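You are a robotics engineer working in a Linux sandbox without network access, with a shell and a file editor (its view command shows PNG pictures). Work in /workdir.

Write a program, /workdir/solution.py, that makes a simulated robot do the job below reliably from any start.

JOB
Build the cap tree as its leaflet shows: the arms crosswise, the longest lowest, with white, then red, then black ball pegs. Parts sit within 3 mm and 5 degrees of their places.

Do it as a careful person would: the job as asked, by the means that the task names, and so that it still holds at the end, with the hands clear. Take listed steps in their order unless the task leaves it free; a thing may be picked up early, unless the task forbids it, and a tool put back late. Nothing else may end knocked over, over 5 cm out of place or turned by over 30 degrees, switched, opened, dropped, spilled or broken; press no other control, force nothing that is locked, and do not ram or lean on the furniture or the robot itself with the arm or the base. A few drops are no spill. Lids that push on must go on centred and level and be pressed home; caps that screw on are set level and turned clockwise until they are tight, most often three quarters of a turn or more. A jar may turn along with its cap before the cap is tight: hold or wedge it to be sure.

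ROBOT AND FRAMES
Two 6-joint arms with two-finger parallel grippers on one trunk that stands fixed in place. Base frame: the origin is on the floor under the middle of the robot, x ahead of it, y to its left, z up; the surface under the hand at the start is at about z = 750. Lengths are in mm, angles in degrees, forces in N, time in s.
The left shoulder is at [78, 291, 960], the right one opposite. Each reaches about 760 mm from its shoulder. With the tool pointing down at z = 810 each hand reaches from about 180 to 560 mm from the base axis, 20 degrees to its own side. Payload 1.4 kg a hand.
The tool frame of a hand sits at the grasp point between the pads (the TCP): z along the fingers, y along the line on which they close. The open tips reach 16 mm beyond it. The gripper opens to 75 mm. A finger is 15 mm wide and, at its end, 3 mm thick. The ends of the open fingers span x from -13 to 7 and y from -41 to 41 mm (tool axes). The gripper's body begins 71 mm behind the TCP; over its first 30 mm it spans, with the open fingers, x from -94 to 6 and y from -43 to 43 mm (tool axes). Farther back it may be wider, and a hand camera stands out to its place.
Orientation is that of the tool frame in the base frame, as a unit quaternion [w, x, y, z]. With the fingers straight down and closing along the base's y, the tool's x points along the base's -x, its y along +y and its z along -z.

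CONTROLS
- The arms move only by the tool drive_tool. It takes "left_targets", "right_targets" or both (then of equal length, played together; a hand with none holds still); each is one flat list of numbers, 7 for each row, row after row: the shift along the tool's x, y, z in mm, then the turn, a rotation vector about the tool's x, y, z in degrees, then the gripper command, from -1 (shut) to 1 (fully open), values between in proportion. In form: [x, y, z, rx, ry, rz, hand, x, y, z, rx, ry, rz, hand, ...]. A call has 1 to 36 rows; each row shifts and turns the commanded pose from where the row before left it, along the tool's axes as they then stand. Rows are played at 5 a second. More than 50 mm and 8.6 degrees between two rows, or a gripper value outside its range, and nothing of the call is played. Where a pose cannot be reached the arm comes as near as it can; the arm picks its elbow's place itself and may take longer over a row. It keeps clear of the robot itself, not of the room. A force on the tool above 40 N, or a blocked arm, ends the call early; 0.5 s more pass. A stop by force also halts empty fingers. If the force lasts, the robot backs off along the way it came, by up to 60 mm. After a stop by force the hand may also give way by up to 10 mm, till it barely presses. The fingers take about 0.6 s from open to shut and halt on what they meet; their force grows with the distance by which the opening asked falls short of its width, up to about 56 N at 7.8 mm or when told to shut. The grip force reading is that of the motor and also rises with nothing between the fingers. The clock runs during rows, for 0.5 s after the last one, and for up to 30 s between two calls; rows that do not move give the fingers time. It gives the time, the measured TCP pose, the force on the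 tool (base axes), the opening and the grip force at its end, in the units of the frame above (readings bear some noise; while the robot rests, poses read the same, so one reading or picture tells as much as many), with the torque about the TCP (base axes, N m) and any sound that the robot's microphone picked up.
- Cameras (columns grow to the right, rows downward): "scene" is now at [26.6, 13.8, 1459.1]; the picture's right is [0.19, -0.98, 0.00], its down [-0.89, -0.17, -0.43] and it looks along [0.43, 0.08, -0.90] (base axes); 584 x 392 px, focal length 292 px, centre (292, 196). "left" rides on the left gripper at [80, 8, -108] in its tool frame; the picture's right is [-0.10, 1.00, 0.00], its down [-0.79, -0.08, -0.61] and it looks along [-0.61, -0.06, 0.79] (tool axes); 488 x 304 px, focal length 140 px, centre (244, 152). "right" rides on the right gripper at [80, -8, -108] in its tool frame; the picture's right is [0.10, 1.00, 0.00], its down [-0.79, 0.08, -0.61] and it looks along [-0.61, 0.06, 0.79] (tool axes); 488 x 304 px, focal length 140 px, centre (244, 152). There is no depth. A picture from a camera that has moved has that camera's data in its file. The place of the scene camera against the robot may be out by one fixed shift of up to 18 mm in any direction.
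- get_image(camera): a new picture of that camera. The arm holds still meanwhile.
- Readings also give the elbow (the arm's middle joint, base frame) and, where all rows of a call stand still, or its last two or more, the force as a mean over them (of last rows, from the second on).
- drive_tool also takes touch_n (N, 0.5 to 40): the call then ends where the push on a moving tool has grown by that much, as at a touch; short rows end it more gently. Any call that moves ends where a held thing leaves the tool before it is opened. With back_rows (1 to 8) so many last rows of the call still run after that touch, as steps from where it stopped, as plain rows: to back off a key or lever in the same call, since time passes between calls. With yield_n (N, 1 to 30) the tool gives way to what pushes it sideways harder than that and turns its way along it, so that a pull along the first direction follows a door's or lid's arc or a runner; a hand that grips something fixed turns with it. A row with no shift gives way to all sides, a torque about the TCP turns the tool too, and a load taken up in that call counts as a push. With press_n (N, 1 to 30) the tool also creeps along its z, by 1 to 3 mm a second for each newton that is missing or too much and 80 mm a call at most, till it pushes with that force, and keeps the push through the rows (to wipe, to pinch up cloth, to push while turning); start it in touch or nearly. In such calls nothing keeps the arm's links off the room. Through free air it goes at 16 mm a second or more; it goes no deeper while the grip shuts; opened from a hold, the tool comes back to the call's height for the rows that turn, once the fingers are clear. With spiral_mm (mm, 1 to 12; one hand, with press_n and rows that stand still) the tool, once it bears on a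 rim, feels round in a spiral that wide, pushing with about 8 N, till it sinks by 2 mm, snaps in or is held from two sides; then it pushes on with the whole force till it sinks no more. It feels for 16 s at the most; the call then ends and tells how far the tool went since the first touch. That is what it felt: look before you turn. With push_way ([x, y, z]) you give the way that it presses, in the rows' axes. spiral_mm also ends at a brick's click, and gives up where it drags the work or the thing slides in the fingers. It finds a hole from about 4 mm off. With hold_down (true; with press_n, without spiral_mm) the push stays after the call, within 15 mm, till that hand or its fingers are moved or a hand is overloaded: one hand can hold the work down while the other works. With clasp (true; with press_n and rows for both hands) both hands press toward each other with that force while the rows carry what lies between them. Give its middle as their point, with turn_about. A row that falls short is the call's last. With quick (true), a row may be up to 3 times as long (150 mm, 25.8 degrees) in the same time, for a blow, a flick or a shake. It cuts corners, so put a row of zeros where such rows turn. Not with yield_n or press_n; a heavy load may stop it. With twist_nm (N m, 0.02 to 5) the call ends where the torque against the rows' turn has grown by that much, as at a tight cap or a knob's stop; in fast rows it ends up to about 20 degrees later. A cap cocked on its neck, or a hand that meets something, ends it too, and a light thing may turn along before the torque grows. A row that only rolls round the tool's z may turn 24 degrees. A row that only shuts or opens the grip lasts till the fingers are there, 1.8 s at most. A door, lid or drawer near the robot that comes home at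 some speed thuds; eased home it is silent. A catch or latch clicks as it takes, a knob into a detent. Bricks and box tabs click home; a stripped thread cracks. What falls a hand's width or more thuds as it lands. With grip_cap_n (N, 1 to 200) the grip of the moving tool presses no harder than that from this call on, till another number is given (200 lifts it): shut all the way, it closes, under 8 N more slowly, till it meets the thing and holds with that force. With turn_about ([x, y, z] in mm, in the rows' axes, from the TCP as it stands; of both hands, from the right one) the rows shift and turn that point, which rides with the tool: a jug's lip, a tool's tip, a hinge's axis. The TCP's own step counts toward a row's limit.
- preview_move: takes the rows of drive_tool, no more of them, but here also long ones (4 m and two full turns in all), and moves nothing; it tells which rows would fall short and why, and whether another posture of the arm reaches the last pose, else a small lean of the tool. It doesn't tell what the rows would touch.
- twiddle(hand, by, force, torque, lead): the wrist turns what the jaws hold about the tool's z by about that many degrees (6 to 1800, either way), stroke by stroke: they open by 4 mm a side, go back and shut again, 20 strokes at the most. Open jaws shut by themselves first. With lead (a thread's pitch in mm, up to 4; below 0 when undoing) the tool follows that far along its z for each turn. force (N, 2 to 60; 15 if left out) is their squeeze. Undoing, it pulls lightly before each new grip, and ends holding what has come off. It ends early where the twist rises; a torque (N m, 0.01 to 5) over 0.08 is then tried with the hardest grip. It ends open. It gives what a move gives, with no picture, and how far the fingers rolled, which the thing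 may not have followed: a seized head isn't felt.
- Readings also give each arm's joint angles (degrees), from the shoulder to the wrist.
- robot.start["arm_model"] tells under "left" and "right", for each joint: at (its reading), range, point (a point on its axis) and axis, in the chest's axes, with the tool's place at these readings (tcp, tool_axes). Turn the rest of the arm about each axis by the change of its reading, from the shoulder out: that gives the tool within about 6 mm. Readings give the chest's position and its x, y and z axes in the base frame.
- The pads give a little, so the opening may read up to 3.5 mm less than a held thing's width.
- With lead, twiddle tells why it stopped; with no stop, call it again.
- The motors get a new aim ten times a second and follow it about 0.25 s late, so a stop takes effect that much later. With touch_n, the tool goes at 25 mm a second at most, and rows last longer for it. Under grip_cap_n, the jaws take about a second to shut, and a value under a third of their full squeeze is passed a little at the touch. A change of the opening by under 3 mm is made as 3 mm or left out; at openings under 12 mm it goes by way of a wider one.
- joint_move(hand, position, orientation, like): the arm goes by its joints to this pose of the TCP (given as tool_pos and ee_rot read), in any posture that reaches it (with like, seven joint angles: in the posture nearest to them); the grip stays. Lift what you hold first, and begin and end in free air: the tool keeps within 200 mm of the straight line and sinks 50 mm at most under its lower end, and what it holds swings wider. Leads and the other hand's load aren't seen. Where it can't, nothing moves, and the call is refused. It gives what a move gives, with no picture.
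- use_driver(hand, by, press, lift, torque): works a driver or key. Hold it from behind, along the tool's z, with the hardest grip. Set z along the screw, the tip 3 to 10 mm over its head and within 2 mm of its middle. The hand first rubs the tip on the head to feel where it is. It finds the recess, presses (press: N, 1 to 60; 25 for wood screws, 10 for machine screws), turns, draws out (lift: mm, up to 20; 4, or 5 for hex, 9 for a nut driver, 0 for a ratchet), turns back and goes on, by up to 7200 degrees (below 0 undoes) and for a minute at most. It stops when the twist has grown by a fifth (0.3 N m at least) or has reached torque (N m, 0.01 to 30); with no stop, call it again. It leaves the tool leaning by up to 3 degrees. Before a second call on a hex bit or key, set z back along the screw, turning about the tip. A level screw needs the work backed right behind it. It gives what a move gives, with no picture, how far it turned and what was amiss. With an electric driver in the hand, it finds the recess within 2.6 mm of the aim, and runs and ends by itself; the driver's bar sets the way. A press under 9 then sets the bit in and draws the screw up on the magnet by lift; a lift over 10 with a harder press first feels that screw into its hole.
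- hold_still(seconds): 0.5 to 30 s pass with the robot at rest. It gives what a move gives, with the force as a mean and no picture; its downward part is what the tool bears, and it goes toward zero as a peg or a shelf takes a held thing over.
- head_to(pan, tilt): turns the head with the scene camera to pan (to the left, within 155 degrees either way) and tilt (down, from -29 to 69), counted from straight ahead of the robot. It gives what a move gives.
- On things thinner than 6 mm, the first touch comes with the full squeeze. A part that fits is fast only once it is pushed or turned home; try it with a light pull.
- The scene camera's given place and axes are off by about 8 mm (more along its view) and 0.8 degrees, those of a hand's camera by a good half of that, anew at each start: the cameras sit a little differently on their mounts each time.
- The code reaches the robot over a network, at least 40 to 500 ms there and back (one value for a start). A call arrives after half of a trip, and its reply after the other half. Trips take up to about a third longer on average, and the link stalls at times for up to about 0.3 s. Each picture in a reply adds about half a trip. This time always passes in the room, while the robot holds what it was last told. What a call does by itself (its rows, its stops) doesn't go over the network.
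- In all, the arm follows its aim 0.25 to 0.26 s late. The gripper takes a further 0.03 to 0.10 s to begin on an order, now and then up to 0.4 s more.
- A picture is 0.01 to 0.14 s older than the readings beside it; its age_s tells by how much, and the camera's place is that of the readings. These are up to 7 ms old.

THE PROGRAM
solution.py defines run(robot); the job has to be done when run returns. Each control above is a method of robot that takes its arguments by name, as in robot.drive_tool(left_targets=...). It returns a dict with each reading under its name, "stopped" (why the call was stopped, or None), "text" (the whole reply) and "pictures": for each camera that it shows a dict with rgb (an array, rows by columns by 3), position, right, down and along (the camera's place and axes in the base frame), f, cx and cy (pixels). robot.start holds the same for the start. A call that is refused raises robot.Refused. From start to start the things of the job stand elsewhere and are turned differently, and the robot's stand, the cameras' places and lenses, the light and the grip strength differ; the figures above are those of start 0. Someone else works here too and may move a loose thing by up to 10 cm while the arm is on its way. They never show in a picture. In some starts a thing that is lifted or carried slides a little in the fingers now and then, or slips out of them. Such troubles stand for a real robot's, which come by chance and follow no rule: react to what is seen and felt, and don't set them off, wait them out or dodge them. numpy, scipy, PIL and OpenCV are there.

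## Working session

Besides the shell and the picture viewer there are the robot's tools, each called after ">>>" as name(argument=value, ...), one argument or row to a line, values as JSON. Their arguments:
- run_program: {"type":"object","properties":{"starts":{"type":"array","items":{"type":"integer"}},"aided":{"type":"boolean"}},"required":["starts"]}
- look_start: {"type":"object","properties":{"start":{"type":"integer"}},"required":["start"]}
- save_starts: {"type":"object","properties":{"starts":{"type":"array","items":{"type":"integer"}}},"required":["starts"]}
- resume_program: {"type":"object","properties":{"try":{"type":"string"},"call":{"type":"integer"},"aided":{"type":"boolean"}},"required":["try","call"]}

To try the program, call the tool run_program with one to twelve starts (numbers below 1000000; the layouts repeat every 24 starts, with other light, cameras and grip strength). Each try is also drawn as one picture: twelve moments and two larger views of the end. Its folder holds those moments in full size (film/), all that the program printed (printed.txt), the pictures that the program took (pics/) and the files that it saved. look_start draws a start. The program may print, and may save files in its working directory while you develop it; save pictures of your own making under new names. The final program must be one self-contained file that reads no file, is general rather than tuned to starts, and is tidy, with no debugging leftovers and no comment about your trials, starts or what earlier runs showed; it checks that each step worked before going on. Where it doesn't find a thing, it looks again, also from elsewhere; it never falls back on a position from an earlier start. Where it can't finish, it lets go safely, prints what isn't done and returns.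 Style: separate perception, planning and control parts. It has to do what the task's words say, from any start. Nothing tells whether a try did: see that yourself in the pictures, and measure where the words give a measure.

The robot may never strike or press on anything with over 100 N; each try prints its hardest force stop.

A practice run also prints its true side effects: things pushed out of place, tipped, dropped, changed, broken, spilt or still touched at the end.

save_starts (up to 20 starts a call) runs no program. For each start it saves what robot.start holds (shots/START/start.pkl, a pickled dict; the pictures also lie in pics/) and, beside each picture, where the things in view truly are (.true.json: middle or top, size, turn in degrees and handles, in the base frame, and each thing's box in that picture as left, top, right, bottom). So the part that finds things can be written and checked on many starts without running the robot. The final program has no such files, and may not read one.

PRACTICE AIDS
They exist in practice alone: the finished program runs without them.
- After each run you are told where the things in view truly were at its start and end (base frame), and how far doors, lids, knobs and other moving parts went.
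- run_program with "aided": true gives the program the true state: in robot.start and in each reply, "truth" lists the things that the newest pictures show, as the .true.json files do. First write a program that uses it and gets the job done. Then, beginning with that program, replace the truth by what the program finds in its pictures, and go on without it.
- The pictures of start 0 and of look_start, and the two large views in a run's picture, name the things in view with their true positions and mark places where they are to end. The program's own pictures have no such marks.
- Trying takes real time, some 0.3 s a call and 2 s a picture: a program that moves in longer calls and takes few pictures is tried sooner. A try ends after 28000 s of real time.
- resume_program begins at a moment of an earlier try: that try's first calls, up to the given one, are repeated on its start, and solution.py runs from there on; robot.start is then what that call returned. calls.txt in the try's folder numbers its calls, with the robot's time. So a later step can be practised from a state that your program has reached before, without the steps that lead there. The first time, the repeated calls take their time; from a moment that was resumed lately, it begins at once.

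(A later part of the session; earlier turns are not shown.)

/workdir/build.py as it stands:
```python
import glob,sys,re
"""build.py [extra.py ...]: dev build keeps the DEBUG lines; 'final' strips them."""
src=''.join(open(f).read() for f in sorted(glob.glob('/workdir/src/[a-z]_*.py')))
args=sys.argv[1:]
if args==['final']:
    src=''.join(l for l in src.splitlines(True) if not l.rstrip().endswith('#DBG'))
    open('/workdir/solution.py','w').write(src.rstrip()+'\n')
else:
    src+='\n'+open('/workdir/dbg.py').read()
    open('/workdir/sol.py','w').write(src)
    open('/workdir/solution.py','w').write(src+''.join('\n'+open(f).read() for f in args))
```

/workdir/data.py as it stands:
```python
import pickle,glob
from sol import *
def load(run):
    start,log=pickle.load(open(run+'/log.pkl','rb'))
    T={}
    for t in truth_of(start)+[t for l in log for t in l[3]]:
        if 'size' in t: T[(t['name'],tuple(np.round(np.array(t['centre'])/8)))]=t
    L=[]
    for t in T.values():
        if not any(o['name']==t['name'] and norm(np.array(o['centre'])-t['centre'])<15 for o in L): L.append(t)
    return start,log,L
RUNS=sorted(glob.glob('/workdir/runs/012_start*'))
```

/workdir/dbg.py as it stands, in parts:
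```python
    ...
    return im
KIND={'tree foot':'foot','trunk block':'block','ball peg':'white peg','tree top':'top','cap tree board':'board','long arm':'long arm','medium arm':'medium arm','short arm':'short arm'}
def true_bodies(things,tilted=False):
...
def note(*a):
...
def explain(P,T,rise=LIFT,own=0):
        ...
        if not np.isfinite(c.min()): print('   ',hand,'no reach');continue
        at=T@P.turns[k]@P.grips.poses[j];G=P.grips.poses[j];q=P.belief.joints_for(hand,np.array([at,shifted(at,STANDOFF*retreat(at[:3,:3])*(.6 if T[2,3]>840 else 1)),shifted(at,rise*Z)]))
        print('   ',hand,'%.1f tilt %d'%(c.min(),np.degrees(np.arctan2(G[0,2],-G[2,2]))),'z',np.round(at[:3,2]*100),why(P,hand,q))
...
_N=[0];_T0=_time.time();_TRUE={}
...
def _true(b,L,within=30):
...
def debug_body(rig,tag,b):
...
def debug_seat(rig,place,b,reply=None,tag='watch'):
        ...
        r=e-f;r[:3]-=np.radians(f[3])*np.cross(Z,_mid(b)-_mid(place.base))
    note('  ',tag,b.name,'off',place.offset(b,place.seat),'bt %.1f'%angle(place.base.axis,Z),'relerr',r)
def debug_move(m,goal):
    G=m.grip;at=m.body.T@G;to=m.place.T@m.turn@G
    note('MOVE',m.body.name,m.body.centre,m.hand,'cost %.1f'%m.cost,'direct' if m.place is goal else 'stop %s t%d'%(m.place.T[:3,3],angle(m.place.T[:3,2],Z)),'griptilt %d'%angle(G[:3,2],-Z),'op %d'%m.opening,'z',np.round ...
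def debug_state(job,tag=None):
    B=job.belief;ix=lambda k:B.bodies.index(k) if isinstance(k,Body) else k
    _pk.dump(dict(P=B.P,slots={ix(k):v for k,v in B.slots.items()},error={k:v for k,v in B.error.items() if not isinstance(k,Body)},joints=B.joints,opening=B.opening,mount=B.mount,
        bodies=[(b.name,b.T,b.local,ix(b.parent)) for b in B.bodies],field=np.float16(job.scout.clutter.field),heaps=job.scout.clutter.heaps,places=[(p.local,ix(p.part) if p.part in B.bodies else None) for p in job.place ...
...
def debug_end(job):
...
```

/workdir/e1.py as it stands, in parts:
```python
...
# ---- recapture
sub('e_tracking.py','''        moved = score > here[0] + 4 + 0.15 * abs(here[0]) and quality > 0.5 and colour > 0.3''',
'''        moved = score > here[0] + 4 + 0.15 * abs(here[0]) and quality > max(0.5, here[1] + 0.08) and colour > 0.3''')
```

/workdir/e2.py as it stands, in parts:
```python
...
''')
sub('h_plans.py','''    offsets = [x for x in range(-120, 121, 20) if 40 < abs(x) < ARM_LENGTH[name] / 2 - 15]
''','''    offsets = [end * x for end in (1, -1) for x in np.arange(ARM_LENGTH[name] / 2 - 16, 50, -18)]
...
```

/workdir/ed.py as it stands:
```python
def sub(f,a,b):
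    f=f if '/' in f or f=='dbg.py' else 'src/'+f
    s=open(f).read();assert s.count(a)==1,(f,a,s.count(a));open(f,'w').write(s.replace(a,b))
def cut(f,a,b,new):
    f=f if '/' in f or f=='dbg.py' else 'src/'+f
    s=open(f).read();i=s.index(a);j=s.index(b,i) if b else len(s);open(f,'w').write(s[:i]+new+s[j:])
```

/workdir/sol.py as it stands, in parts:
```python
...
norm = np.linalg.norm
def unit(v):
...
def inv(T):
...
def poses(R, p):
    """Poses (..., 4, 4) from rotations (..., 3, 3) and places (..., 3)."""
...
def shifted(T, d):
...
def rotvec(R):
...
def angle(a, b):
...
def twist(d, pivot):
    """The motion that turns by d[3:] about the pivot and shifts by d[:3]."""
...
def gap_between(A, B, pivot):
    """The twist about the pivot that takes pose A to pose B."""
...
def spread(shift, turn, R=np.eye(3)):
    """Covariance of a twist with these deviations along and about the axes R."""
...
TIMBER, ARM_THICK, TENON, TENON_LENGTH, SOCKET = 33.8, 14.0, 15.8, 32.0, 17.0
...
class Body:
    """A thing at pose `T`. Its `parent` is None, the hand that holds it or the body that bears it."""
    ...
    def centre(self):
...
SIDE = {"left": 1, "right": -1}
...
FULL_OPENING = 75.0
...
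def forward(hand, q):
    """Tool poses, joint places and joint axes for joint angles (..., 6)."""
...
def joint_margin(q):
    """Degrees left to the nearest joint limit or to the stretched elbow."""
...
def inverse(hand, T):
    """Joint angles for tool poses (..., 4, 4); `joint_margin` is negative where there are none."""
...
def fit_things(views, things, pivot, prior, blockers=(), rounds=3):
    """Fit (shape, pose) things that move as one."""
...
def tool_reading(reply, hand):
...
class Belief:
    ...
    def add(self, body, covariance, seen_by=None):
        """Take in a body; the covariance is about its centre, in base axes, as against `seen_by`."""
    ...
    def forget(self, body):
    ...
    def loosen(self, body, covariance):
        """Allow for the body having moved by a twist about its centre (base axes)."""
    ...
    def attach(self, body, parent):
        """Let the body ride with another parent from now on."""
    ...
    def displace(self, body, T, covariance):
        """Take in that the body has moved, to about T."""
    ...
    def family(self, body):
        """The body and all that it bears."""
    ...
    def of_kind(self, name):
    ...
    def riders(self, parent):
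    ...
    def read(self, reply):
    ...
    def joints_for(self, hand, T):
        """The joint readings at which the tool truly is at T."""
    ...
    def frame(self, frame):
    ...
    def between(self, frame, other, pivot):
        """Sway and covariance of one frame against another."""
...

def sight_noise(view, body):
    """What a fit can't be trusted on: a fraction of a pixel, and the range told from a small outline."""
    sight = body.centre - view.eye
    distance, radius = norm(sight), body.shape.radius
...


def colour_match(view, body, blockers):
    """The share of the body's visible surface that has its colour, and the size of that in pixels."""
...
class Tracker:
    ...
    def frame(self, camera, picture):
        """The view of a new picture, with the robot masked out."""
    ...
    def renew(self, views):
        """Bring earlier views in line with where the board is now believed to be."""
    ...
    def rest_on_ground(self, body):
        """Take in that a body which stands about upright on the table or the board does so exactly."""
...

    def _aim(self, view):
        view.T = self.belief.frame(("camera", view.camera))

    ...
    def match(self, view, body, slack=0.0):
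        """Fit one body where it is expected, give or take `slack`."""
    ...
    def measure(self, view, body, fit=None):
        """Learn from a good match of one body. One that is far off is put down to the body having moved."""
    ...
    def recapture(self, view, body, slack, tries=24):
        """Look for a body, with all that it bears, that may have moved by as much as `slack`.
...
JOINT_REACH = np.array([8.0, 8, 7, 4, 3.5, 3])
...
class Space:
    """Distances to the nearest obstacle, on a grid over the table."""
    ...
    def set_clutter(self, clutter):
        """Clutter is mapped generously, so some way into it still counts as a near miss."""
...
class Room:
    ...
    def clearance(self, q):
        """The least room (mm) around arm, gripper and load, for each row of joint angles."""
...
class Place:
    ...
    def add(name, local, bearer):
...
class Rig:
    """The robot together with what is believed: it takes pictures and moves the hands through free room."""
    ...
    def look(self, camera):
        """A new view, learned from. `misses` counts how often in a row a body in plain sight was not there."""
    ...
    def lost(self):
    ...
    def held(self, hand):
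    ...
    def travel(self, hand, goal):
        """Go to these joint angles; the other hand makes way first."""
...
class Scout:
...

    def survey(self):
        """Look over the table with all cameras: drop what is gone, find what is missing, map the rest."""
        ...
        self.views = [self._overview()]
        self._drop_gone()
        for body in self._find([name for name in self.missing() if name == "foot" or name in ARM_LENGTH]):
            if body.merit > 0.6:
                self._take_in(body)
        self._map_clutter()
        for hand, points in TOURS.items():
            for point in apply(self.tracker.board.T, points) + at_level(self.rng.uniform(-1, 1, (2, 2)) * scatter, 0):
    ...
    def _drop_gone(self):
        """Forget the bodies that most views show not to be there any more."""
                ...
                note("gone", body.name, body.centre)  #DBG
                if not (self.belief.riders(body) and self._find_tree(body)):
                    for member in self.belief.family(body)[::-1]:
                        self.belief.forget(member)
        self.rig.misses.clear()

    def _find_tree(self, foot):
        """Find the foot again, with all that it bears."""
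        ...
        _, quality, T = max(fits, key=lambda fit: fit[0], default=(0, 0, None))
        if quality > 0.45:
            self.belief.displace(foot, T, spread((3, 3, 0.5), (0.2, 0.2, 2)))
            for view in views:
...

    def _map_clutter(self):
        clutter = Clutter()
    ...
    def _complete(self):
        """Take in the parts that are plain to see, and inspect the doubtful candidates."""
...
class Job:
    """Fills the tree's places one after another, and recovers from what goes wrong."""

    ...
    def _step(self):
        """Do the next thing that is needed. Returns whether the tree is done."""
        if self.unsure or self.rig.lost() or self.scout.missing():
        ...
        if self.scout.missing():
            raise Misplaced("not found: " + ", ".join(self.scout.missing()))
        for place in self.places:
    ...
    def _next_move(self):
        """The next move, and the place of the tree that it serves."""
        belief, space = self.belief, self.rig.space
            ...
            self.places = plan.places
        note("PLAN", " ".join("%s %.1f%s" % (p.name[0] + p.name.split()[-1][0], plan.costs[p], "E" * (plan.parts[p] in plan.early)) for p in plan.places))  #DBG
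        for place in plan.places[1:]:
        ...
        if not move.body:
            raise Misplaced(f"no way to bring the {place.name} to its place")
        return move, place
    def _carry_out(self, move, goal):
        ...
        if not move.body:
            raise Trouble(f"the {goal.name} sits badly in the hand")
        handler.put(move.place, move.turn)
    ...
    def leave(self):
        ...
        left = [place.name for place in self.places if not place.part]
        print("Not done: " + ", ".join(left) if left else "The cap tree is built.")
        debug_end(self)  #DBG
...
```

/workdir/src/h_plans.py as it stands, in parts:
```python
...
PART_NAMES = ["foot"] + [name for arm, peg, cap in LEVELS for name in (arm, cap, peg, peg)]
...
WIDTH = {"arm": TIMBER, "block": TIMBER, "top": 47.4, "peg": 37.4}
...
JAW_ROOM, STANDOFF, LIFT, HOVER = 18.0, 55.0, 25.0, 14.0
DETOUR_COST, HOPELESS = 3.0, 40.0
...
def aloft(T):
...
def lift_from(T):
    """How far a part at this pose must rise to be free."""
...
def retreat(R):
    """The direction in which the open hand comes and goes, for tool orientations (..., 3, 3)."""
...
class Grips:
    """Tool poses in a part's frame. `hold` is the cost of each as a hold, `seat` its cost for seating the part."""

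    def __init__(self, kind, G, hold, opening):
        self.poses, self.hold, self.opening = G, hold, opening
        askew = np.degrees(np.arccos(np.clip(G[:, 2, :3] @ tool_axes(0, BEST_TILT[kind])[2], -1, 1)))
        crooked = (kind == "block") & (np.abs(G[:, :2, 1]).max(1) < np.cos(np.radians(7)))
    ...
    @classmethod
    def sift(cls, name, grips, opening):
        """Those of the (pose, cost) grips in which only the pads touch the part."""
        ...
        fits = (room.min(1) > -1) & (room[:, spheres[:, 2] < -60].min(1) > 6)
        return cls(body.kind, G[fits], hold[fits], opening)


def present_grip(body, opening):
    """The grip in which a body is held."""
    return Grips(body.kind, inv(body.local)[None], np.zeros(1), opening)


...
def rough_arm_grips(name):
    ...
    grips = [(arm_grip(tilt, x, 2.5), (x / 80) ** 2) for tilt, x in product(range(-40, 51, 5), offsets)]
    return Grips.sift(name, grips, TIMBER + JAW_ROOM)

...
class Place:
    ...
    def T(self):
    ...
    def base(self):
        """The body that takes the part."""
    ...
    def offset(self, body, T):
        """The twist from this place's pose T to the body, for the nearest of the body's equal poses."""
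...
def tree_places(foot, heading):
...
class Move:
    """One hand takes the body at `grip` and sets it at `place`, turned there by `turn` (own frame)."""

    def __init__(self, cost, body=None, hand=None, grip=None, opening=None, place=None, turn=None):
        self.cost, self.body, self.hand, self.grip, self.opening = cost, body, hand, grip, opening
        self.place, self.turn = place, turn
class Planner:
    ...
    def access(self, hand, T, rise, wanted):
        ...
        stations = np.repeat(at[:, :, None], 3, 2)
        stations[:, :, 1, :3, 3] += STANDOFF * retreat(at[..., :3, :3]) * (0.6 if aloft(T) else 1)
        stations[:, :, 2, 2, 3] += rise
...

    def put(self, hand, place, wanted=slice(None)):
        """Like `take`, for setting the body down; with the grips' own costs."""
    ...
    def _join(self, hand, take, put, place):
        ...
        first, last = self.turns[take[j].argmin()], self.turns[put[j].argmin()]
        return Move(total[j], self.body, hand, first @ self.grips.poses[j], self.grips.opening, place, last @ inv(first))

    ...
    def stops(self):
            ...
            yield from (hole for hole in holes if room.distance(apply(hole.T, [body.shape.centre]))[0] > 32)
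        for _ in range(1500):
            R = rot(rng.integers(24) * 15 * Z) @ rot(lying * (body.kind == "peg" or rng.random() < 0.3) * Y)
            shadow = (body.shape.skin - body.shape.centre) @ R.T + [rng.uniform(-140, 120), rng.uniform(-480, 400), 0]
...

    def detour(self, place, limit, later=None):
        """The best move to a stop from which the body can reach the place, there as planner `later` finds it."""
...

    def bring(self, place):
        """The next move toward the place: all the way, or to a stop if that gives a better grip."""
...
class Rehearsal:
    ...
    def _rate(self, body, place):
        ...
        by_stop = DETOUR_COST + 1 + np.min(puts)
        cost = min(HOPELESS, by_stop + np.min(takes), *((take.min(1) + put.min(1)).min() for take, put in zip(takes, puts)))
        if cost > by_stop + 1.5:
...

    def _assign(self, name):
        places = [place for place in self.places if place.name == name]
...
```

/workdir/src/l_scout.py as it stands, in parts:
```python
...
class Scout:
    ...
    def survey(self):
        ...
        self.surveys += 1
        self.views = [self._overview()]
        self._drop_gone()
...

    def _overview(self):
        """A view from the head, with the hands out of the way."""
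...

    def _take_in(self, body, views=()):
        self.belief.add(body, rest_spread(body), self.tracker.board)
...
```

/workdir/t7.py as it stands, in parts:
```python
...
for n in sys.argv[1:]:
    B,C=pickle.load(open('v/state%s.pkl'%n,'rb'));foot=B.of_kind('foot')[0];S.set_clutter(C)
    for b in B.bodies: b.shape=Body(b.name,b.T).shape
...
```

```bash
cd /workdir && export OMP_NUM_THREADS=1 && cat > e3.py <<'E'
from ed import *
sub('h_plans.py','''    """Tool poses in a part's frame. `hold` is the cost of each as a hold, `seat` its cost for seating the part."""

    def __init__(self, kind, G, hold, opening):
        self.poses, self.hold, self.opening = G, hold, opening
''','''    """Tool poses in a part's frame. `hold` is the cost of each as a hold, `seat` its cost for seating the part."""

    def __init__(self, kind, G, hold, opening, standoff=STANDOFF):
        self.poses, self.hold, self.opening, self.standoff = G, hold, opening, standoff
''')
sub('h_plans.py','def sift(cls, name, grips, opening):','def sift(cls, name, grips, opening, standoff=STANDOFF):')
sub('h_plans.py','return cls(body.kind, G[fits], hold[fits], opening)','return cls(body.kind, G[fits], hold[fits], opening, standoff)')
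sub('h_plans.py','''def present_grip(body, opening):
    """The grip in which a body is held."""
    return Grips(body.kind, inv(body.local)[None], np.zeros(1), opening)
''','''def present_grip(body, grips):
    """The grip in which a body is held, once it was taken with one of these."""
    return Grips(body.kind, inv(body.local)[None], np.zeros(1), grips.opening, grips.standoff)
''')
sub('h_plans.py','return Grips.sift(name, grips, TIMBER + JAW_ROOM)','return Grips.sift(name, grips, TIMBER + JAW_ROOM, 0.5 * STANDOFF)')
sub('h_plans.py','+= STANDOFF * retreat(at[..., :3, :3])','+= self.grips.standoff * retreat(at[..., :3, :3])')
sub('h_plans.py','''grip=None, opening=None, place=None, turn=None):
        self.cost, self.body, self.hand, self.grip, self.opening = cost, body, hand, grip, opening''','''grip=None, grips=None, place=None, turn=None):
        self.cost, self.body, self.hand, self.grip, self.grips = cost, body, hand, grip, grips''')
sub('h_plans.py','self.grips.poses[j], self.grips.opening, place','self.grips.poses[j], self.grips, place')
sub('h_plans.py','''"""One hand takes the body at `grip` and sets it at `place`, turned there by `turn` (own frame)."""''','''"""One hand takes the body at `grip`, one of `grips`, and sets it at `place`, turned by `turn` (own frame)."""''')
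sub('h_plans.py','''    def put(self, hand, place, wanted=slice(None)):''','''    def least_take(self):
        """The cost of the easiest way to take the body, with a rough grip if need be."""
        cost = min((self.take(hand).min(1) + self.grips.hold).min() for hand in SIDE)
        return min(cost, 1 + self.rough.least_take()) if self.rough and cost > 3 else cost

    def put(self, hand, place, wanted=slice(None)):''')
cut('h_plans.py','''        cost = min(HOPELESS, by_stop + np.min(takes)''','''    def _assign''','''        cost = min(HOPELESS, *((take.min(1) + put.min(1)).min() for take, put in zip(takes, puts)))
        if cost > by_stop:
            cost = min(cost, by_stop + then.least_take())
        if cost > by_stop + 1.5:
            now = Planner(self.belief, self.space, [b for b in self.belief.bodies if b not in self.early], body)
            early = by_stop + 1 + now.least_take()
            if early < cost:
                return early, True
        return cost, False

''')
sub('dbg.py','shifted(at,STANDOFF*retreat','shifted(at,P.grips.standoff*retreat')
sub('dbg.py','%m.opening','%m.grips.opening')
sub('./t7.py','m.opening','m.grips.opening')
E
python3 e3.py && python3 build.py && cat > t19.py <<'E'
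from data import *
import sys
S=Space()
for n,name in (('29','medium arm'),('41','medium arm'),('38','block')):
    B,C=pickle.load(open('v/state%s.pkl'%n,'rb'));S.set_clutter(C)
    b=max(B.of_kind(name),key=lambda b:b.centre[0]);
    r=Rehearsal(B,S,tree_places(B.of_kind('foot')[0],0)); r2=Rehearsal(B,S,tree_places(B.of_kind('foot')[0],90));r=min(r,r2,key=lambda r:r.cost)
    p=[p for p in r.places if r.parts[p] is b][0];later=r.planner(b,p)
    P=Planner(B,S,B.bodies,b) if b in r.early else later
    print(n,b in r.early,r.costs[p]);explain(P.rough,b.T,own=P.rough.grips.hold[:,None]);R=P.rough
    takes={h:R.take(h) for h in SIDE};puts={h:later.put(h,p) for h in SIDE};print('least',min(t.min() for t in takes.values()),min(t.min() for t in puts.values()))
    out=[]
    for stop in islice(R.stops(),160):
        second=min((later.take(h,stop.T,put.min(1)<12).min(1)+put.min(1)).min() for h,put in puts.items())
        first=min(R._join(h,t,R.put(h,stop,t.min(1)<t.min()+5),stop).cost for h,t in takes.items())
        out.append((first+second,first,second,*stop.T[:2,3],angle(stop.T[:3,2],Z)))
    out=np.array(sorted(out));print(len(out));print(out[:4]);print(out[out[:,1].argsort()[:2]])
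E
python3 t19.py
```

```text
29 False 14.629280660848437
    left 9.4 tilt 50 z [ 76.   6. -64.] m4 grip@0 [-13  27   8] gap -0 (board 75, z 774); link@1 6 gap 1 (board 241, z 1044)
    right no reach
least 8.41442297508355 0.2642326857648862
56
[[  9.6   9.4   0.3 416.2 242.1   0. ]
 [  9.6   9.4   0.3 396.1 235.4   0. ]
 [  9.8   9.6   0.3 411.5 203.6   0. ]
 [  9.9   9.6   0.3 415.4 188.    0. ]]
[[  9.6   9.4   0.3 416.2 242.1   0. ]
 [  9.6   9.4   0.3 396.1 235.4   0. ]]
41 False 16.9810466730328
    left 11.3 tilt 25 z [ 42. -24. -88.] m14 grip@0 [-10  36 -77] gap -2 (board 75, z 846)
    right no reach
least 9.253400272755963 0.6970214002768389
24
[[ 12.1  11.3   0.8 442.4 243.5   0. ]
 [ 12.1  11.3   0.8 447.5 267.1   0. ]
 [ 12.1  11.3   0.8 439.4 243.    0. ]
 [ 12.1  11.3   0.8 445.4 270.5   0. ]]
[[ 12.1  11.3   0.8 442.4 243.5   0. ]
 [ 12.1  11.3   0.8 447.5 267.1   0. ]]
38 True 8.960899623704504
    left 2.7 tilt 99 z [ 70.  -1. -72.] m8 grip@0 [  88   -8 -118] gap 8 (foot 10, z 816)
    right 877.0 tilt 122 z [ 86.  38. -33.] m5 grip@2 [  88   -8 -118] gap -109 (foot -35, z 771)
least 1.756926802982722 0.2595283762773378
160
[[ 10.2   2.7   7.5 351.   91.4  90. ]
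 [ 62.7   2.7  60.  341.4  56.8  90. ]
 [306.6   2.7 303.9 319.9  45.9  90. ]
 [406.    2.7 403.2 404.7 156.   90. ]]
[[ 10.2   2.7   7.5 351.   91.4  90. ]
 [ 62.7   2.7  60.  341.4  56.8  90. ]]
```

```bash
cd /workdir && export OMP_NUM_THREADS=1 && cat > e4.py <<'E'
from ed import *
cut('h_plans.py','''    def detour(self, place, limit, later=None):''','''    def bring(self, place):''','''    def detour(self, place, limit, later, leeway=5.0):
        """The best move to a stop from which the body can reach the place, there as planner `later` finds it.

        Only grips within `leeway` of the least cost are tried, and the more stops the larger it is.
        """
        best = Move(limit)
        takes, puts = {hand: self.take(hand) for hand in SIDE}, {hand: later.put(hand, place) for hand in SIDE}
        least = min(take.min() for take in takes.values()), min(put.min() for put in puts.values())
        for stop in islice(self.stops(), int(leeway * (8 if self.body.kind == "peg" else 32))):
            spare = min(best.cost - DETOUR_COST - sum(least), leeway)
            if spare < 0.7:
                break
            second = min((later.take(hand, stop.T, put.min(1) < least[1] + spare).min(1) + put.min(1)).min()
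                         for hand, put in puts.items())
            if second < least[1] + spare:
                first = cheapest(self._join(hand, take, self.put(hand, stop, take.min(1) < least[0] + spare), stop)
                                 for hand, take in takes.items())
                first.cost += DETOUR_COST + second + 0.5 * (stop.depth == 0)
                best = cheapest([best, first])
        return best

    def fetch(self, place, limit, later=None):
        """Like `detour`. If that does badly: with rough grips, more widely, or to a stop that will do for now."""
        best = Move(limit)
        for leeway, then, extra in ((5, later or self, 0), (5, self, DETOUR_COST + 1), (15, later or self, 0)):
            for planner in filter(None, (self, self.rough)):
                if best.cost > DETOUR_COST + (1 if planner is self and leeway == 5 else 6) + extra:
                    move = planner.detour(place, best.cost - extra, then, leeway)
                    move.cost += extra
                    best = cheapest([best, move]) if move.body else best
        return best

''')
sub('h_plans.py','for _ in range(1500):','for _ in range(4000):')
sub('h_plans.py','rng.random() < 0.3) * Y)','rng.random() < 0.4) * Y)')
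E
python3 e4.py && python3 build.py && (python3 t7.py 29 36 38 > o1.txt 2>&1 & python3 t7.py 41 43 39 > o2.txt 2>&1; wait; cat o1.txt o2.txt | grep -v "^{")
```

```text
29 yaw   3 34/37 13s la 0.2 bb 0.0 wp 1.0 wp 0.0 ma 14.6 bb 7.4E rp 1.1 rp 0.4 sa 5.9E tt 0.5 bp 0.2 bp 2.1
   early block [577.6 -78.1 768.3] 6.9 2s right 63.8 [ 280.5 -341.4  750.1] tilt 0
   early short arm [366.  204.  764.9] 4.4 0s left 51.8 [410.2 328.8 758.1] tilt 0
36 yaw -79 27/28 10s la 0.3 bb 1.3 wp 0.0 wp 0.0 ma 0.8 bb 7.0E rp 0.8 rp 5.0E sa 7.0E tt 1.2 bp 2.4 bp 0.8
   early block [ 658.1 -141.6  800.1] 6.0 1s right 51.8 [ 418.7 -384.   750.1] tilt 0
   early red peg [ 525.  -118.4  802.1] 3.0 1s right 55.4 [ 379.7 -188.5  760.1] tilt 0
   early short arm [516.7 192.2 764.9] 5.5 0s left 51.8 [597.1 111.5 758.1] tilt 0
38 yaw   2 34/65 10s la 0.4 bb 4.1 wp 1.3 wp 0.0 ma 2.9 bb 9.0E rp 0.2 rp 0.2 sa 1.8 tt 4.7 bp 0.2 bp 8.8
   early block [686.3 110.5 788.5] 8.2 5s left 63.8 [324.8 428.3 766.9] tilt 89
41 yaw  -4 37/43 11s la 0.2 bb 0.0 wp 0.5 wp 0.0 ma 17.0 bb 9.2E rp 0.0 rp 0.6 sa 5.9 tt 0.5 bp 1.3 bp 2.2
   early block [672.3  15.6 791. ] 11.2 5s right 63.8 [ 417.  -481.4  766.9] tilt 90
43 yaw  88 13/18 8s la 0.3 bb 0.7 wp 0.0 wp 0.0 ma 1.6 bb 0.4 rp 0.9 rp 0.0 sa 7.5E tt 0.5 bp 0.8 bp 0.2
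   early short arm [460.8 149.6 765.4] 6.4 1s right 51.8 [ 389.7 -512.4  750.1] tilt 0
39 yaw   4 22/26 10s la 0.3 bb 0.9 wp 0.2 wp 0.0 ma 0.5 bb 11.6E rp 0.0 rp 0.0 sa 2.5 tt 4.0 bp 0.3 bp 1.6
   early block [625.7  96.3 768.2] 14.7 6s right 63.8 [ 282.6 -328.3  766.9] tilt 90
```

```bash
cd /workdir && export OMP_NUM_THREADS=1 && cat > src/j_arms.py <<'E'
# =============================================================================
# Control: the arms
# =============================================================================

# The soft joints trail their command by more than this (mm, degrees) only where the arm has met something.
BUMP_LAG = np.array([9.0, 3.0])


class Trouble(Exception):
    """A step did not go as planned."""


class Arm:
    """Moves one hand. Poses given to it are where the tool is truly to be."""

    def __init__(self, robot, belief, hand):
        self.robot, self.belief, self.hand = robot, belief, hand
        self.aim, self.grip = tool_reading(robot.start, hand), 1.0

    @property
    def tool(self):
        return self.belief.frame(self.hand)

    @property
    def reading(self):
        return forward(self.hand, self.belief.joints[self.hand])[0]

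    @property
    def opening(self):
        return self.belief.opening[self.hand]

    @property
    def strain(self):
        """How far the tool trails its command; above 1 it has met something."""
        lag = gap_between(self.reading, self.aim, self.reading[:3, 3])
        return (norm(lag.reshape(2, 3), axis=1) / BUMP_LAG).max()

    def play(self, aims, **options):
        """Send the commanded pose through the aims, a row each. Returns whether it was stopped."""
        for first in range(0, len(aims), 36):
            rows = []
            for aim in aims[first:first + 36]:
                step, self.aim = inv(self.aim) @ aim, aim
                rows += [*step[:3, 3], *rotvec(step[:3, :3]), self.grip]
            reply = self.robot.drive_tool(**{f"{self.hand}_targets": [float(x) for x in rows]}, **options)
            self.belief.read(reply)
            stopped = reply["stopped"] or any("out of reach" in key for key in reply)
            self.reply = reply  #DBG
            note("play", self.hand, len(rows) // 7, options, "lag", gap_between(self.reading, self.aim, self.reading[:3, 3]), "F", np.array(reply[self.hand + "_ft_force"]), "gap", self.opening, stopped)  #DBG
            if stopped:
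                self.aim = self.reading
                return True
        return False

    def follow(self, path, pace):
        """Go along a path of joint angles, at most `pace` mm a row. After a bump, go back some way."""
        if self._trace(path, pace) or self.strain > 1:
            reached = norm((path - self.belief.joints[self.hand]) * JOINT_REACH, axis=1).argmin()
            self._trace(np.vstack([inverse(self.hand, self.aim), path[reached::-1][:6]]), 20.0)
            self.aim = self.reading
            raise Trouble(f"the {self.hand} arm met something on its way")

    def _trace(self, path, pace):
        tools = forward(self.hand, path)[0]
        steps = [max(norm(b[:3, 3] - a[:3, 3]) / pace, norm(rotvec(a[:3, :3].T @ b[:3, :3])) / (pace / 5.5))
                 for a, b in zip(tools, tools[1:])]
        along = np.r_[0, np.cumsum(steps)]
        t = np.linspace(0, 1, int(1.25 * along[-1]) + 3)[1:]
        marks = along[-1] * (t - 0.25 * np.sin(2 * np.pi * t) / (2 * np.pi))
        q = np.stack([np.interp(marks, along, path[:, k]) for k in range(6)], -1)
        return self.play(forward(self.hand, q)[0])

    def _shift_aim(self, step, pace):
        n = int(max(norm(step[:3]) / pace, norm(step[3:]) / (pace / 4))) + 1
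        return self.play([twist(step * k / n, self.aim[:3, 3]) @ self.aim for k in range(1, n + 1)])

    def push(self, T, pace):
        """Go straight to a pose nearby, by the difference to where the tool is now; it may touch something."""
        q = self.belief.joints_for(self.hand, T)
        if joint_margin(q) < 0.5:
            raise Trouble(f"the {self.hand} hand does not reach that far")
        return self._shift_aim(gap_between(self.reading, forward(self.hand, q)[0], self.reading[:3, 3]), pace)

    def slide(self, T, pace=10.0):
        """Like `push`, through free room. After a bump, go back."""
        before, strain = self.reading, self.strain
        if self.push(T, pace) or self.strain > max(1, strain):
            self._shift_aim(gap_between(self.aim, before, self.aim[:3, 3]), pace)
            self.aim = self.reading
            raise Trouble(f"the {self.hand} hand met something")

    def settle(self, T, within=0.5, tries=3):
        """Go to a pose nearby and correct for the joints' friction."""
        for _ in range(tries):
            self.slide(T)
            off = gap_between(self.tool, T, T[:3, 3])
            if max(norm(off[:3]), norm(off[3:])) < within or self.strain > 0.7:
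                break

    def ease_off(self):
        """Take back the command that presses the tool down."""
        self._shift_aim(np.r_[0, 0, max(self.reading[2, 3] - self.aim[2, 3] - 1, 0), 0, 0, 0], 10.0)

    def set_opening(self, opening):
        self.grip = float(np.clip(2 * opening / FULL_OPENING - 1, -1, 1))
        self.play([self.aim] * 3)


E
cat > src/m_handling.py <<'E'
# =============================================================================
# Control: picking up, seating and letting go
# =============================================================================

PROBE_DEPTH, PUSH_LAG = 6.0, 3.5
# Where a part is tried when it does not go in: along the camera's sight, across it, and turned.
PECKS = [(0, 0, 0), (0, 0, 0), (1.8, 0, 0), (-1.8, 0, 0), (0, 1.5, 2), (0, -1.5, -2), (3.3, 0, 0), (-3.3, 0, 0),
         (1.8, 1.8, -2), (-1.8, -1.8, 2), (1.8, -1.8, 0), (-1.8, 1.8, 0)]
# A part that has slid home is nearer to its seat than this, and one that has stuck is farther (mm, degrees).
SEATED = np.array([4.5, 8.0])


class Misplaced(Trouble):
    """A thing is not where it was believed to be."""


class Shifted(Trouble):
    """A thing has been found a little way from where the plan had it."""


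def sits_right(place, body):
    return (norm(place.offset(body, place.seat).reshape(2, 3), axis=1) < SEATED).all()


class Handler:
    """One hand at work on one body. `target` is the tool pose that it is working toward."""

    def __init__(self, rig, hand, body, grips):
        self.rig, self.belief, self.tracker = rig, rig.belief, rig.tracker
        self.hand, self.arm, self.body, self.grips = hand, rig.arms[hand], body, grips
        self.target, self.engaged = None, False

    @property
    def holding(self):
        return self.body in self.belief.riders(self.hand)

    # ---- picking up

    def pick(self, grip):
        """Take the body at this grip and lift it."""
        arm, body, planned = self.arm, self.body, self.body.T

        def tool(share):
            T = body.T @ grip
            return shifted(T, share * self.grips.standoff * (0.6 if aloft(body.T) else 1) * retreat(T[:3, :3]))

        self.target = tool(0)
        arm.set_opening(self.grips.opening)
        self.rig.travel(self.hand, self.belief.joints_for(self.hand, tool(1)))
        for share, within in ((0.4, 1.5), (0, 0.5)):
            self._confirm(planned)
            self.engaged = True
            arm.settle(tool(share), within)
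        self._close()
        arm.slide(shifted(arm.tool, lift_from(planned) * Z))
        self.engaged = False
        self._check_hold()
        view = self.rig.look(self.hand)
        self.tracker.recapture(view, body, self._slip(), 10)
        if not self.tracker.measure(view, body).found and not self.tracker.recapture(view, body, 9 * self._slip(), 80):
            raise Trouble(f"the {body.name} is not seen in the hand")
        debug_body(self.rig, "held", body)  #DBG

    def _confirm(self, planned):
        """Check with a picture that the body lies as it did when the grip was chosen."""
        body, view = self.body, self.rig.look(self.hand)
        slack = spread((35, 6, 1), (3, 1, 4), body.T[:3, :3]) if body.kind == "arm" else spread((7, 7, 1), (6, 6, 12))
        fit = self.tracker.match(view, body) if self.tracker.recapture(view, body, slack, 12) else view.fits[body]
        debug_body(self.rig, "confirm q%.2f c%.2f" % (fit.quality, fit.colour), body)  #DBG
        if fit.pixels < 60 and not fit.found:
            raise Trouble(f"the {body.name} is hidden from the {self.hand} camera")
        if not fit.found or fit.quality < 0.5:
            self.belief.forget(body)
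            raise Misplaced(f"the {body.name} is not where it was")
        if self.rig.lost():
            raise Misplaced("something has been moved")
        off = gap_between(planned, body.T, body.centre)
        if norm(off[:3]) > 8 or norm(off[3:]) > 12:
            raise Shifted(f"the {body.name} lies otherwise than thought")

    def _close(self):
        arm, body, belief = self.arm, self.body, self.belief
        arm.set_opening(0)
        if not WIDTH[body.kind] - 5 < arm.opening < self.grips.opening - JAW_ROOM + 4:
            belief.forget(body)
            raise Misplaced(f"the fingers missed the {body.name}")
        belief.attach(body, self.hand)
        belief.loosen(body, spread((0.4, 2, 0.4), (2, 1, 2), arm.tool[:3, :3]))
        if self.grips.opening > WIDTH[body.kind] + JAW_ROOM:
            belief.loosen(body, spread(2, 7))

    def _slip(self):
        """How the body can slide and turn between the pads."""
        rocking = 6 if self.body.kind in ("peg", "top") else 2
        return spread((4, 0.5, 4), (rocking, 8, rocking), self.arm.tool[:3, :3])

    def _check_hold(self):
        if self.arm.opening < WIDTH[self.body.kind] - 6:
            self.belief.forget(self.body)
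            raise Misplaced(f"the {self.body.name} slipped out of the fingers")

    def _watch(self, place):
        """Bring the belief about the held body and the one that takes it up to date."""
        self._check_hold()
        tracker, body, view = self.tracker, self.body, self.rig.look(self.hand)
        if not tracker.recapture(view, body, self._slip(), 4):
            fit = tracker.match(view, body)
            note("   in hand q%.2f c%.2f" % (fit.quality, fit.colour), fit.twist, fit.strayed)  #DBG
            if fit.strayed:
                tracker.measure(view, body, fit)
            if not fit.found and not tracker.recapture(view, body, 9 * self._slip(), 80) and place.depth:
                raise Trouble(f"the {body.name} is not seen in the hand")
        debug_seat(self.rig, place, body)  #DBG
        return view

    # ---- setting down

    def put(self, place, turn):
        """Set the held body at the place, turned there by `turn`, and let go of it."""
        def tool(height, aside=np.zeros(6)):
            seat = place.seat
            return twist(aside, seat[:3, 3]) @ shifted(seat @ turn, height * Z) @ inv(self.body.local)

        self.target = tool(0)
        above = np.array([tool(place.depth + height) for height in (45, 34, 24, HOVER)])
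        postures = self.belief.joints_for(self.hand, above)
        room = self.rig.room(self.hand).clearance(postures) + np.minimum(joint_margin(postures), 6) * 3
        self.rig.travel(self.hand, postures[room.argmax()])
        self._find_base(place, self._watch(place))
        self.engaged = True
        self.arm.settle(tool(place.depth + 11), 2)
        self._watch(place)
        aside = self._enter(place, tool) if place.depth else np.zeros(6)
        self._lower(place, lambda height: tool(height, aside / 2))
        self._release(place)

    def _find_base(self, place, view):
        """Make sure that the tree stands where it is believed to."""
        foot = place.support
        if foot.kind == "foot":
            self.tracker.recapture(view, foot, spread((8, 8, 0.3), (0.1, 0.1, 6)), 6)
            fits = [self.tracker.match(view, body) for body in self.belief.family(foot)]
            if sum(fit.size * fit.found for fit in fits) < 0.5 * sum(fit.size for fit in fits):
                raise Misplaced("the tree is not where it was")

    def _height(self, place):
        return place.offset(self.body, place.seat)[2]

    def _enter(self, place, tool):
        """Start the body into its seat. Returns the twist aside at which it went in."""
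        arm, belief = self.arm, self.belief
        sight = unit((place.T[:3, 3] - belief.frame(("camera", self.hand))[:3, 3]) * [1, 1, 0])
        for along, across, yaw in PECKS:
            aside = np.r_[along * sight + across * np.cross(Z, sight), 0, 0, yaw]
            arm.settle(tool(place.depth + 4, aside), 0.8)
            self._watch(place)
            arm.settle(tool(place.depth + 3, aside), 0.35, 4)
            debug_seat(self.rig, place, self.body, arm.reply, "ready")  #DBG
            arm.push(tool(place.depth - PROBE_DEPTH, aside), 2.5)
            debug_seat(self.rig, place, self.body, arm.reply, "probe")  #DBG
            self._allow_for_touch(place)
            if self._height(place) < place.depth - PROBE_DEPTH / 2:
                self._watch(place)
                if self._height(place) < place.depth - PROBE_DEPTH / 2:
                    return aside
            note("MISS", self.body.name, along, across, yaw)  #DBG
            arm.push(shifted(arm.tool, (PROBE_DEPTH + 3) * Z), 4)
            self._allow_for_touch(place)
            self._let_rest(place)
        raise Trouble(f"the {self.body.name} does not go into its seat")

    def _allow_for_touch(self, place):
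        """A touch may tip a loose arm and shift the foot a little."""
        if place.base.kind == "arm":
            self.belief.loosen(place.base, spread(0.2, (0.5, 2.5, 0.4), place.base.T[:3, :3]))
        if place.support.kind == "foot":
            self.belief.loosen(place.support, spread((0.3, 0.3, 0.02), (0.03, 0.03, 0.15)))

    def _let_rest(self, place):
        """Once the touch is over, a tipped arm lies flat again."""
        if place.base.kind == "arm":
            self._tie(place.bearer)

    def _tie(self, place):
        """Take in that a seated part has no more play against its base than the fit leaves."""
        part, seat = place.part, place.seat
        H = self.belief.between(part, place.base, seat[:3, 3])[0][:5]
        play = np.array([0.5, 0.5, 0.3, 0.4, 0.4]) * (2 if part.kind == "peg" else 1)
        self.belief.settle(H, -place.offset(part, seat)[:5], play)

    def _lower(self, place, tool):
        """Go down till the body rests."""
        for _ in range(12):
            target = max(self._height(place) - 7, -0.5)
            stopped = self.arm.push(tool(target), 2.5)
            note("   lower", target, self._height(place))  #DBG
            if stopped or target < 0 or self._height(place) > target + PUSH_LAG:
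                break
        self._check_hold()
        self.arm.ease_off()

    def _release(self, place):
        body, belief, on_tree = self.body, self.belief, place.support.kind == "foot"
        debug_seat(self.rig, place, body, self.arm.reply, "down")  #DBG
        belief.attach(body, place.base if on_tree else None)
        belief.loosen(body, spread(1.2, 1.5) if place.depth else spread(2.5, 5))
        self._allow_for_touch(place)
        self.get_clear()
        self._let_rest(place)
        view = self.rig.look(self.hand)
        self.tracker.recapture(view, body, spread(5, 7), 6)
        debug_seat(self.rig, place, body, None, "after")  #DBG
        if not self.tracker.match(view, body).found:
            belief.forget(body)
            raise Misplaced(f"the {body.name} did not stay where it was put")
        if not on_tree:
            self.tracker.rest_on_ground(body)
        elif sits_right(place, body):
            place.part = body
            self._tie(place)
        else:
            belief.attach(body, None)
            raise Trouble(f"the {body.name} does not sit right")

    def get_clear(self):
        """Draw the hand away from its work: straight up with a load, else opened and as far as there is room."""
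        if not self.engaged:
            return
        if not self.holding:
            self.arm.set_opening(self.grips.opening)
        T = self.arm.tool
        way = Z * 35 if self.holding else self.grips.standoff * retreat(T[:3, :3])
        ends = np.array([shifted(T, share * way) for share in (1, 0.8, 0.6, 0.4)])
        postures = self.belief.joints_for(self.hand, ends)
        self.engaged = False
        self.arm.slide(ends[np.minimum(self.rig.room(self.hand).clearance(postures), 6).argmax()])


E
cat > src/n_job.py <<'E'
# =============================================================================
# The job
# =============================================================================

MOST_STEPS, MOST_TROUBLES = 70, 20


class Job:
    """Fills the tree's places one after another, and recovers from what goes wrong."""

    def __init__(self, robot):
        self.rig = Rig(robot)
        self.belief, self.scout = self.rig.belief, Scout(self.rig)
        self.places, self.fetched, self.handler, self.goal = [], Counter(), None, None
        self.unsure, self.done = True, False

    def build(self):
        troubles = 0
        for _ in range(MOST_STEPS):
            troubles += not self._attempt(self._step)
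            if self.done or troubles > MOST_TROUBLES:
                break

    def leave(self):
        """End with the hands empty and clear, and say how things stand."""
        for patient in (True, False, False):
            self._attempt(self._empty_hand, patient)
        for hand in SIDE:
            self._attempt(self.rig.park, hand)
        left = [place.name for place in self.places if not place.part] if self.places else PART_NAMES[1:]
        print("The cap tree is built." if self.done else "Not done: " + (", ".join(left) or "the last check") + ".")
        debug_end(self)  #DBG

    def _attempt(self, action, *arguments):
        """Run an action, and take note of its trouble. Returns whether it went well."""
        try:
            action(*arguments)
            return True
        except (Trouble, self.rig.robot.Refused) as trouble:
            print(f"Trouble: {trouble}.")
            note("TROUBLE", trouble)  #DBG
            debug_state(self, "t%d" % _N[0])  #DBG
            self.unsure = self.unsure or isinstance(trouble, Misplaced)
            if self.handler and not isinstance(trouble, Shifted):
                self.rig.space.shunned.append((self.handler.hand, self.handler.target))
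                self.handler.failures += 1
            return False

    def _step(self):
        """Do the next thing that is needed."""
        if self.handler:
            return self._empty_hand(self.handler.failures < 2)
        if self.unsure or self.rig.lost() or self.scout.missing():
            self.scout.survey()
            self.unsure = False
            debug_state(self)  #DBG
        for place in self.places:
            if place.part not in self.belief.bodies:
                place.part = None
        if self.scout.missing():
            raise Misplaced("not found: " + ", ".join(self.scout.missing()))
        if self.places and all(place.part for place in self.places):
            return self._check_tree()
        return self._carry_out(*self._next_move())

    def _next_move(self):
        """The next move, and the place of the tree that it serves."""
        belief, space = self.belief, self.rig.space
        if any(place.part for place in self.places):
            plan = Rehearsal(belief, space, self.places)
        else:
            trees = (tree_places(belief.of_kind("foot")[0], heading) for heading in (0, 90))
            plan = min((Rehearsal(belief, space, places) for places in trees), key=lambda plan: plan.cost)
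            self.places = plan.places
        note("PLAN", " ".join("%s %.1f%s" % (p.name[0] + p.name.split()[-1][0], plan.costs[p], "E" * (plan.parts[p] in plan.early)) for p in plan.places))  #DBG
        for place in plan.places[1:]:
            body = plan.parts[place]
            if body in plan.early and self.fetched[body] < 2:
                move = self.rig.planner(body).fetch(place, HOPELESS, plan.planner(body, place))
                if move.body:
                    return move, place
        place = plan.places[0]
        planner = self.rig.planner(plan.parts[place])
        move = planner.direct(place) if self.fetched[planner.body] >= 3 else Move(HOPELESS)
        move = move if move.body else planner.bring(place)
        if not move.body:
            raise Misplaced(f"no way to bring the {place.name} to its place")
        return move, place

    def _carry_out(self, move, goal):
        debug_move(move, goal)  #DBG
        self.handler, self.goal = Handler(self.rig, move.hand, move.body, move.grips), goal
        self.handler.pick(move.grip)
        self.fetched[move.body] += move.place is not goal
        move = self._load_planner().direct(move.place)
        if not move.body:
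            raise Shifted(f"the {goal.name} sits badly in the hand")
        self.handler.put(move.place, move.turn)
        self.handler = None

    def _load_planner(self):
        return self.rig.planner(self.handler.body, present_grip(self.handler.body, self.handler.grips))

    def _empty_hand(self, patient):
        """After trouble, get the hand clear and set down what it holds: if `patient`, where it serves later."""
        handler = self.handler
        if not handler:
            return
        handler.get_clear()
        if handler.holding:
            planner, move = self._load_planner(), Move(HOPELESS)
            if patient:
                move = planner.detour(self.goal, HOPELESS, self.rig.planner(handler.body))
            move = move if move.body else planner.set_down()
            if not move.body:
                raise Trouble(f"no place to set the {handler.body.name} down")
            debug_move(move, None)  #DBG
            handler.put(move.place, move.turn)
        self.handler = None

    def _check_tree(self):
        """With the hands clear, see that every part still sits in its place."""
        view = self.scout.overview()
        gone = [place.name for place in self.places if self.rig.misses[place.part]]
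        if gone and self.fetched[None] < 2:
            self.fetched[None] += 1
            raise Misplaced("not seen on the tree: " + ", ".join(gone))
        self.done = True


def run(robot):
    job = Job(robot)
    job.build()
    job.leave()
E
cat > e5.py <<'E'
from ed import *
sub('m_handling.py','self.target, self.engaged = None, False','self.target, self.engaged, self.failures = None, False, 0')
sub('h_plans.py','''    def bring(self, place):''','''    def set_down(self):
        """The easiest move of a held body to any free spot on the ground."""
        return cheapest(self.direct(stop) for stop in islice(self.stops(), 150) if not stop.depth)

    def bring(self, place):''')
sub('l_scout.py','[self._overview()]','[self.overview()]')
sub('l_scout.py','def _overview','def overview')
sub('l_scout.py','def _take_in(self, body, views=()):','def _take_in(self, body):')
sub('n_job.py','''        view = self.scout.overview()
''','''        self.scout.overview()
''')
sub('n_job.py','''        if gone and self.fetched[None] < 2:
            self.fetched[None] += 1
''','''        self.checks += 1
        if gone and self.checks < 3:
''')
sub('n_job.py','self.unsure, self.done = True, False','self.unsure, self.checks, self.done = True, 0, False')
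sub('dbg.py',"'bt %.1f'%angle(place.base.axis,Z),","'bt %.1f'%angle(place.base.axis,Z),'true',(_true(place.base,L,45) or {}).get('tilt'),")
sub('dbg.py',"def debug_state(job,tag=None):\n","def debug_state(job,tag=None):\n    if not hasattr(job.scout,'clutter'): return\n")
E
python3 e5.py && python3 build.py && python3 -c "import sol" && grep -n "Refused" -r t*.py x*.py old | head -3
```

```text
(no output)
```

```bash
cd /workdir && export OMP_NUM_THREADS=1 && cat > e6.py <<'E'
from ed import *
cut('m_handling.py','''    def _release(self, place):''','''    def get_clear(self):''','''    def _release(self, place):
        body, belief = self.body, self.belief
        debug_seat(self.rig, place, body, self.arm.reply, "down")  #DBG
        belief.attach(body, None)
        belief.loosen(body, spread(1.2, 1.5) if place.depth else spread(2.5, 5))
        self._allow_for_touch(place)
        self.get_clear()
        self._let_rest(place)
        view = self.rig.look(self.hand)
        self.tracker.recapture(view, body, spread(5, 7), 6)
        debug_seat(self.rig, place, body, None, "after")  #DBG
        if not self.tracker.match(view, body).found:
            belief.forget(body)
            raise Misplaced(f"the {body.name} did not stay where it was put")
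        if place.support.kind == "board":
            self.tracker.rest_on_ground(body)
        elif not self.tracker.adopt(place):
            raise Trouble(f"the {body.name} does not sit right")

''')
cut('m_handling.py','''    def _tie(self, place):''','''    def _lower(self''','')
sub('m_handling.py','self._tie(place.bearer)','self.tracker.rest_in_seat(place.bearer)')
cut('m_handling.py','''# A part that has slid home''','''

class Misplaced''','')
cut('m_handling.py','def sits_right','class Handler','')
sub('e_tracking.py','''

def sight_noise''','''# A part that has slid home is nearer to its seat than this, and one that has stuck is farther (mm, degrees).
SEATED = np.array([4.5, 8.0])


def sight_noise''')
sub('e_tracking.py','''    def _aim(self, view):''','''    def adopt(self, place):
        """If a loose part sits home at a place of the tree, make it that place's part. Returns whether one does."""
        place.part = None
        if place.base in self.belief.bodies:
            for body in self.belief.of_kind(place.name):
                if body.parent is None and (norm(place.offset(body, place.seat).reshape(2, 3), axis=1) < SEATED).all():
                    place.part = body
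                    self.belief.attach(body, place.base)
                    self.rest_in_seat(place)
                    return True
        return False

    def rest_in_seat(self, place):
        """Take in that a seated part has no more play against its base than the fit leaves."""
        part, seat = place.part, place.seat
        H = self.belief.between(part, place.base, seat[:3, 3])[0][:5]
        play = np.array([0.5, 0.5, 0.3, 0.4, 0.4]) * (2 if part.kind == "peg" else 1)
        self.belief.settle(H, -place.offset(part, seat)[:5], play)

    def _aim(self, view):''')
sub('n_job.py','''                place.part = None
        if self.scout.missing():''','''                self.rig.tracker.adopt(place)
        if self.scout.missing():''')
sub('n_job.py','self.scout.survey()','self.scout.survey(self.places)')
sub('l_scout.py','def survey(self):','def survey(self, places):')
sub('l_scout.py','''        self._drop_gone()
        self._complete()
''','''        self._drop_gone()
        for place in places:
            if place.name in self.missing() and place.part not in self.belief.bodies and place.base in self.belief.bodies:
                self._find_seated(place)
        self._complete()
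''')
sub('l_scout.py','''                if not (self.belief.riders(body) and self._find_tree(body)):
                    for member in self.belief.family(body)[::-1]:
                        self.belief.forget(member)
''','''                if body.kind == "foot" and self.belief.riders(body):
                    self._find_tree(body)
                else:
                    for member in self.belief.family(body)[::-1]:
                        self.belief.forget(member)
''')
cut('l_scout.py','''        if quality > 0.45:
''','''    def _map_clutter''','''        if quality < 0.45:
            raise Misplaced("the tree was not found")
        self.belief.displace(foot, T, spread((3, 3, 0.5), (0.2, 0.2, 2)))
        for view in views:
            view.fits = {body: fit for body, fit in view.fits.items() if body not in family}

    def _find_seated(self, place):
        """Take in a missing part if it turns out to be at this place of the tree."""
        views, others = self.tracker.renew(self.views), [body.solid for body in self.belief.bodies]
        body = Body(place.name, place.seat)
        fit = fit_things(views, [body.solid], body.centre, spread((2, 2, 5), 3), others)
        body = Body(place.name, fit.motion @ body.T)
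        shares, pixels = np.transpose([colour_match(view, body, others) for view in views])
        if fit.quality > 0.5 and shares @ pixels > 0.4 * pixels.sum():
            self.belief.add(body, spread(2, 3), place.base)
            self.tracker.adopt(place)

''')
cut('m_handling.py','class Misplaced','class Handler','')
sub('j_arms.py','''class Arm:''','''class Misplaced(Trouble):
    """A thing is not where it was believed to be."""


class Shifted(Trouble):
    """A thing has been found a little way from where the plan had it."""


class Arm:''')
E
python3 e6.py && python3 build.py && python3 -c "import sol" && python3 -m pyflakes sol.py 2>&1 | head; sed -n 1,16p src/m_handling.py
```

```text
python3.13: No module named pyflakes
# =============================================================================
# Control: picking up, seating and letting go
# =============================================================================

PROBE_DEPTH, PUSH_LAG = 6.0, 3.5
# Where a part is tried when it does not go in: along the camera's sight, across it, and turned.
PECKS = [(0, 0, 0), (0, 0, 0), (1.8, 0, 0), (-1.8, 0, 0), (0, 1.5, 2), (0, -1.5, -2), (3.3, 0, 0), (-3.3, 0, 0),
         (1.8, 1.8, -2), (-1.8, -1.8, 2), (1.8, -1.8, 0), (-1.8, 1.8, 0)]


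class Handler:
    """One hand at work on one body. `target` is the tool pose that it is working toward."""

    def __init__(self, rig, hand, body, grips):
        self.rig, self.belief, self.tracker = rig, rig.belief, rig.tracker
        self.hand, self.arm, self.body, self.grips = hand, rig.arms[hand], body, grips
```

```bash
cd /workdir && cat > lint.py <<'E'
"""lint.py FILE: undefined globals, unused globals/attributes/locals, long lines"""
import sys,ast,builtins,symtable,re
s=open(sys.argv[1]).read();top=symtable.symtable(s,'f','exec');defined={x.get_name() for x in top.get_symbols() if x.is_assigned() or x.is_imported() or x.is_namespace()}|set(dir(builtins))
def walk(t):
    for x in t.get_symbols():
        if x.is_global() and x.is_referenced() and x.get_name() not in defined: print('undefined',x.get_name(),'in',t.get_name())
    for c in t.get_children(): walk(c)
walk(top);tree=ast.parse(s)
stores={n.attr for n in ast.walk(tree) if isinstance(n,ast.Attribute) and isinstance(n.ctx,ast.Store)}|{n.name for n in ast.walk(tree) if isinstance(n,ast.FunctionDef)}|{t.id for c in ast.walk(tree) if isinstance(c,ast.ClassDef) for n in c.body if isinstance(n,ast.Assign) for t in ast.walk(n) if isinstance(t,ast.Name)}
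for n in ast.walk(tree):
    if isinstance(n,ast.Attribute) and isinstance(n.ctx,ast.Load) and n.attr not in stores and re.search(r'(self|rig|arm|tracker|belief|scout|handler|place|move|planner|room|space|body|fit|view)$',ast.unparse(n.value)): print('attr?',ast.unparse(n),n.lineno)
if len(sys.argv)>2:
    loads={n.attr for n in ast.walk(tree) if isinstance(n,ast.Attribute) and isinstance(n.ctx,ast.Load)}|{n.id for n in ast.walk(tree) if isinstance(n,ast.Name) and isinstance(n.ctx,ast.Load)}
    print('unused',sorted((stores|defined)-set(dir(builtins))-loads))
    for f in ast.walk(tree):
        if isinstance(f,ast.FunctionDef):
            L={n.id for n in ast.walk(f) if isinstance(n,ast.Name) and isinstance(n.ctx,ast.Load)};S={n.id for n in ast.walk(f) if isinstance(n,ast.Name) and isinstance(n.ctx,ast.Store)}|{a.arg for a in f.args.args}
            if S-L-{'_','self'}: print('unused in',f.name,S-L-{'_','self'})
    print('long',[i+1 for i,l in enumerate(s.splitlines()) if len(l)>120])
E
python3 lint.py sol.py
```

```text
attr? room.min 1521
attr? room.argmax 2251
attr? (share * place).sum 629
```

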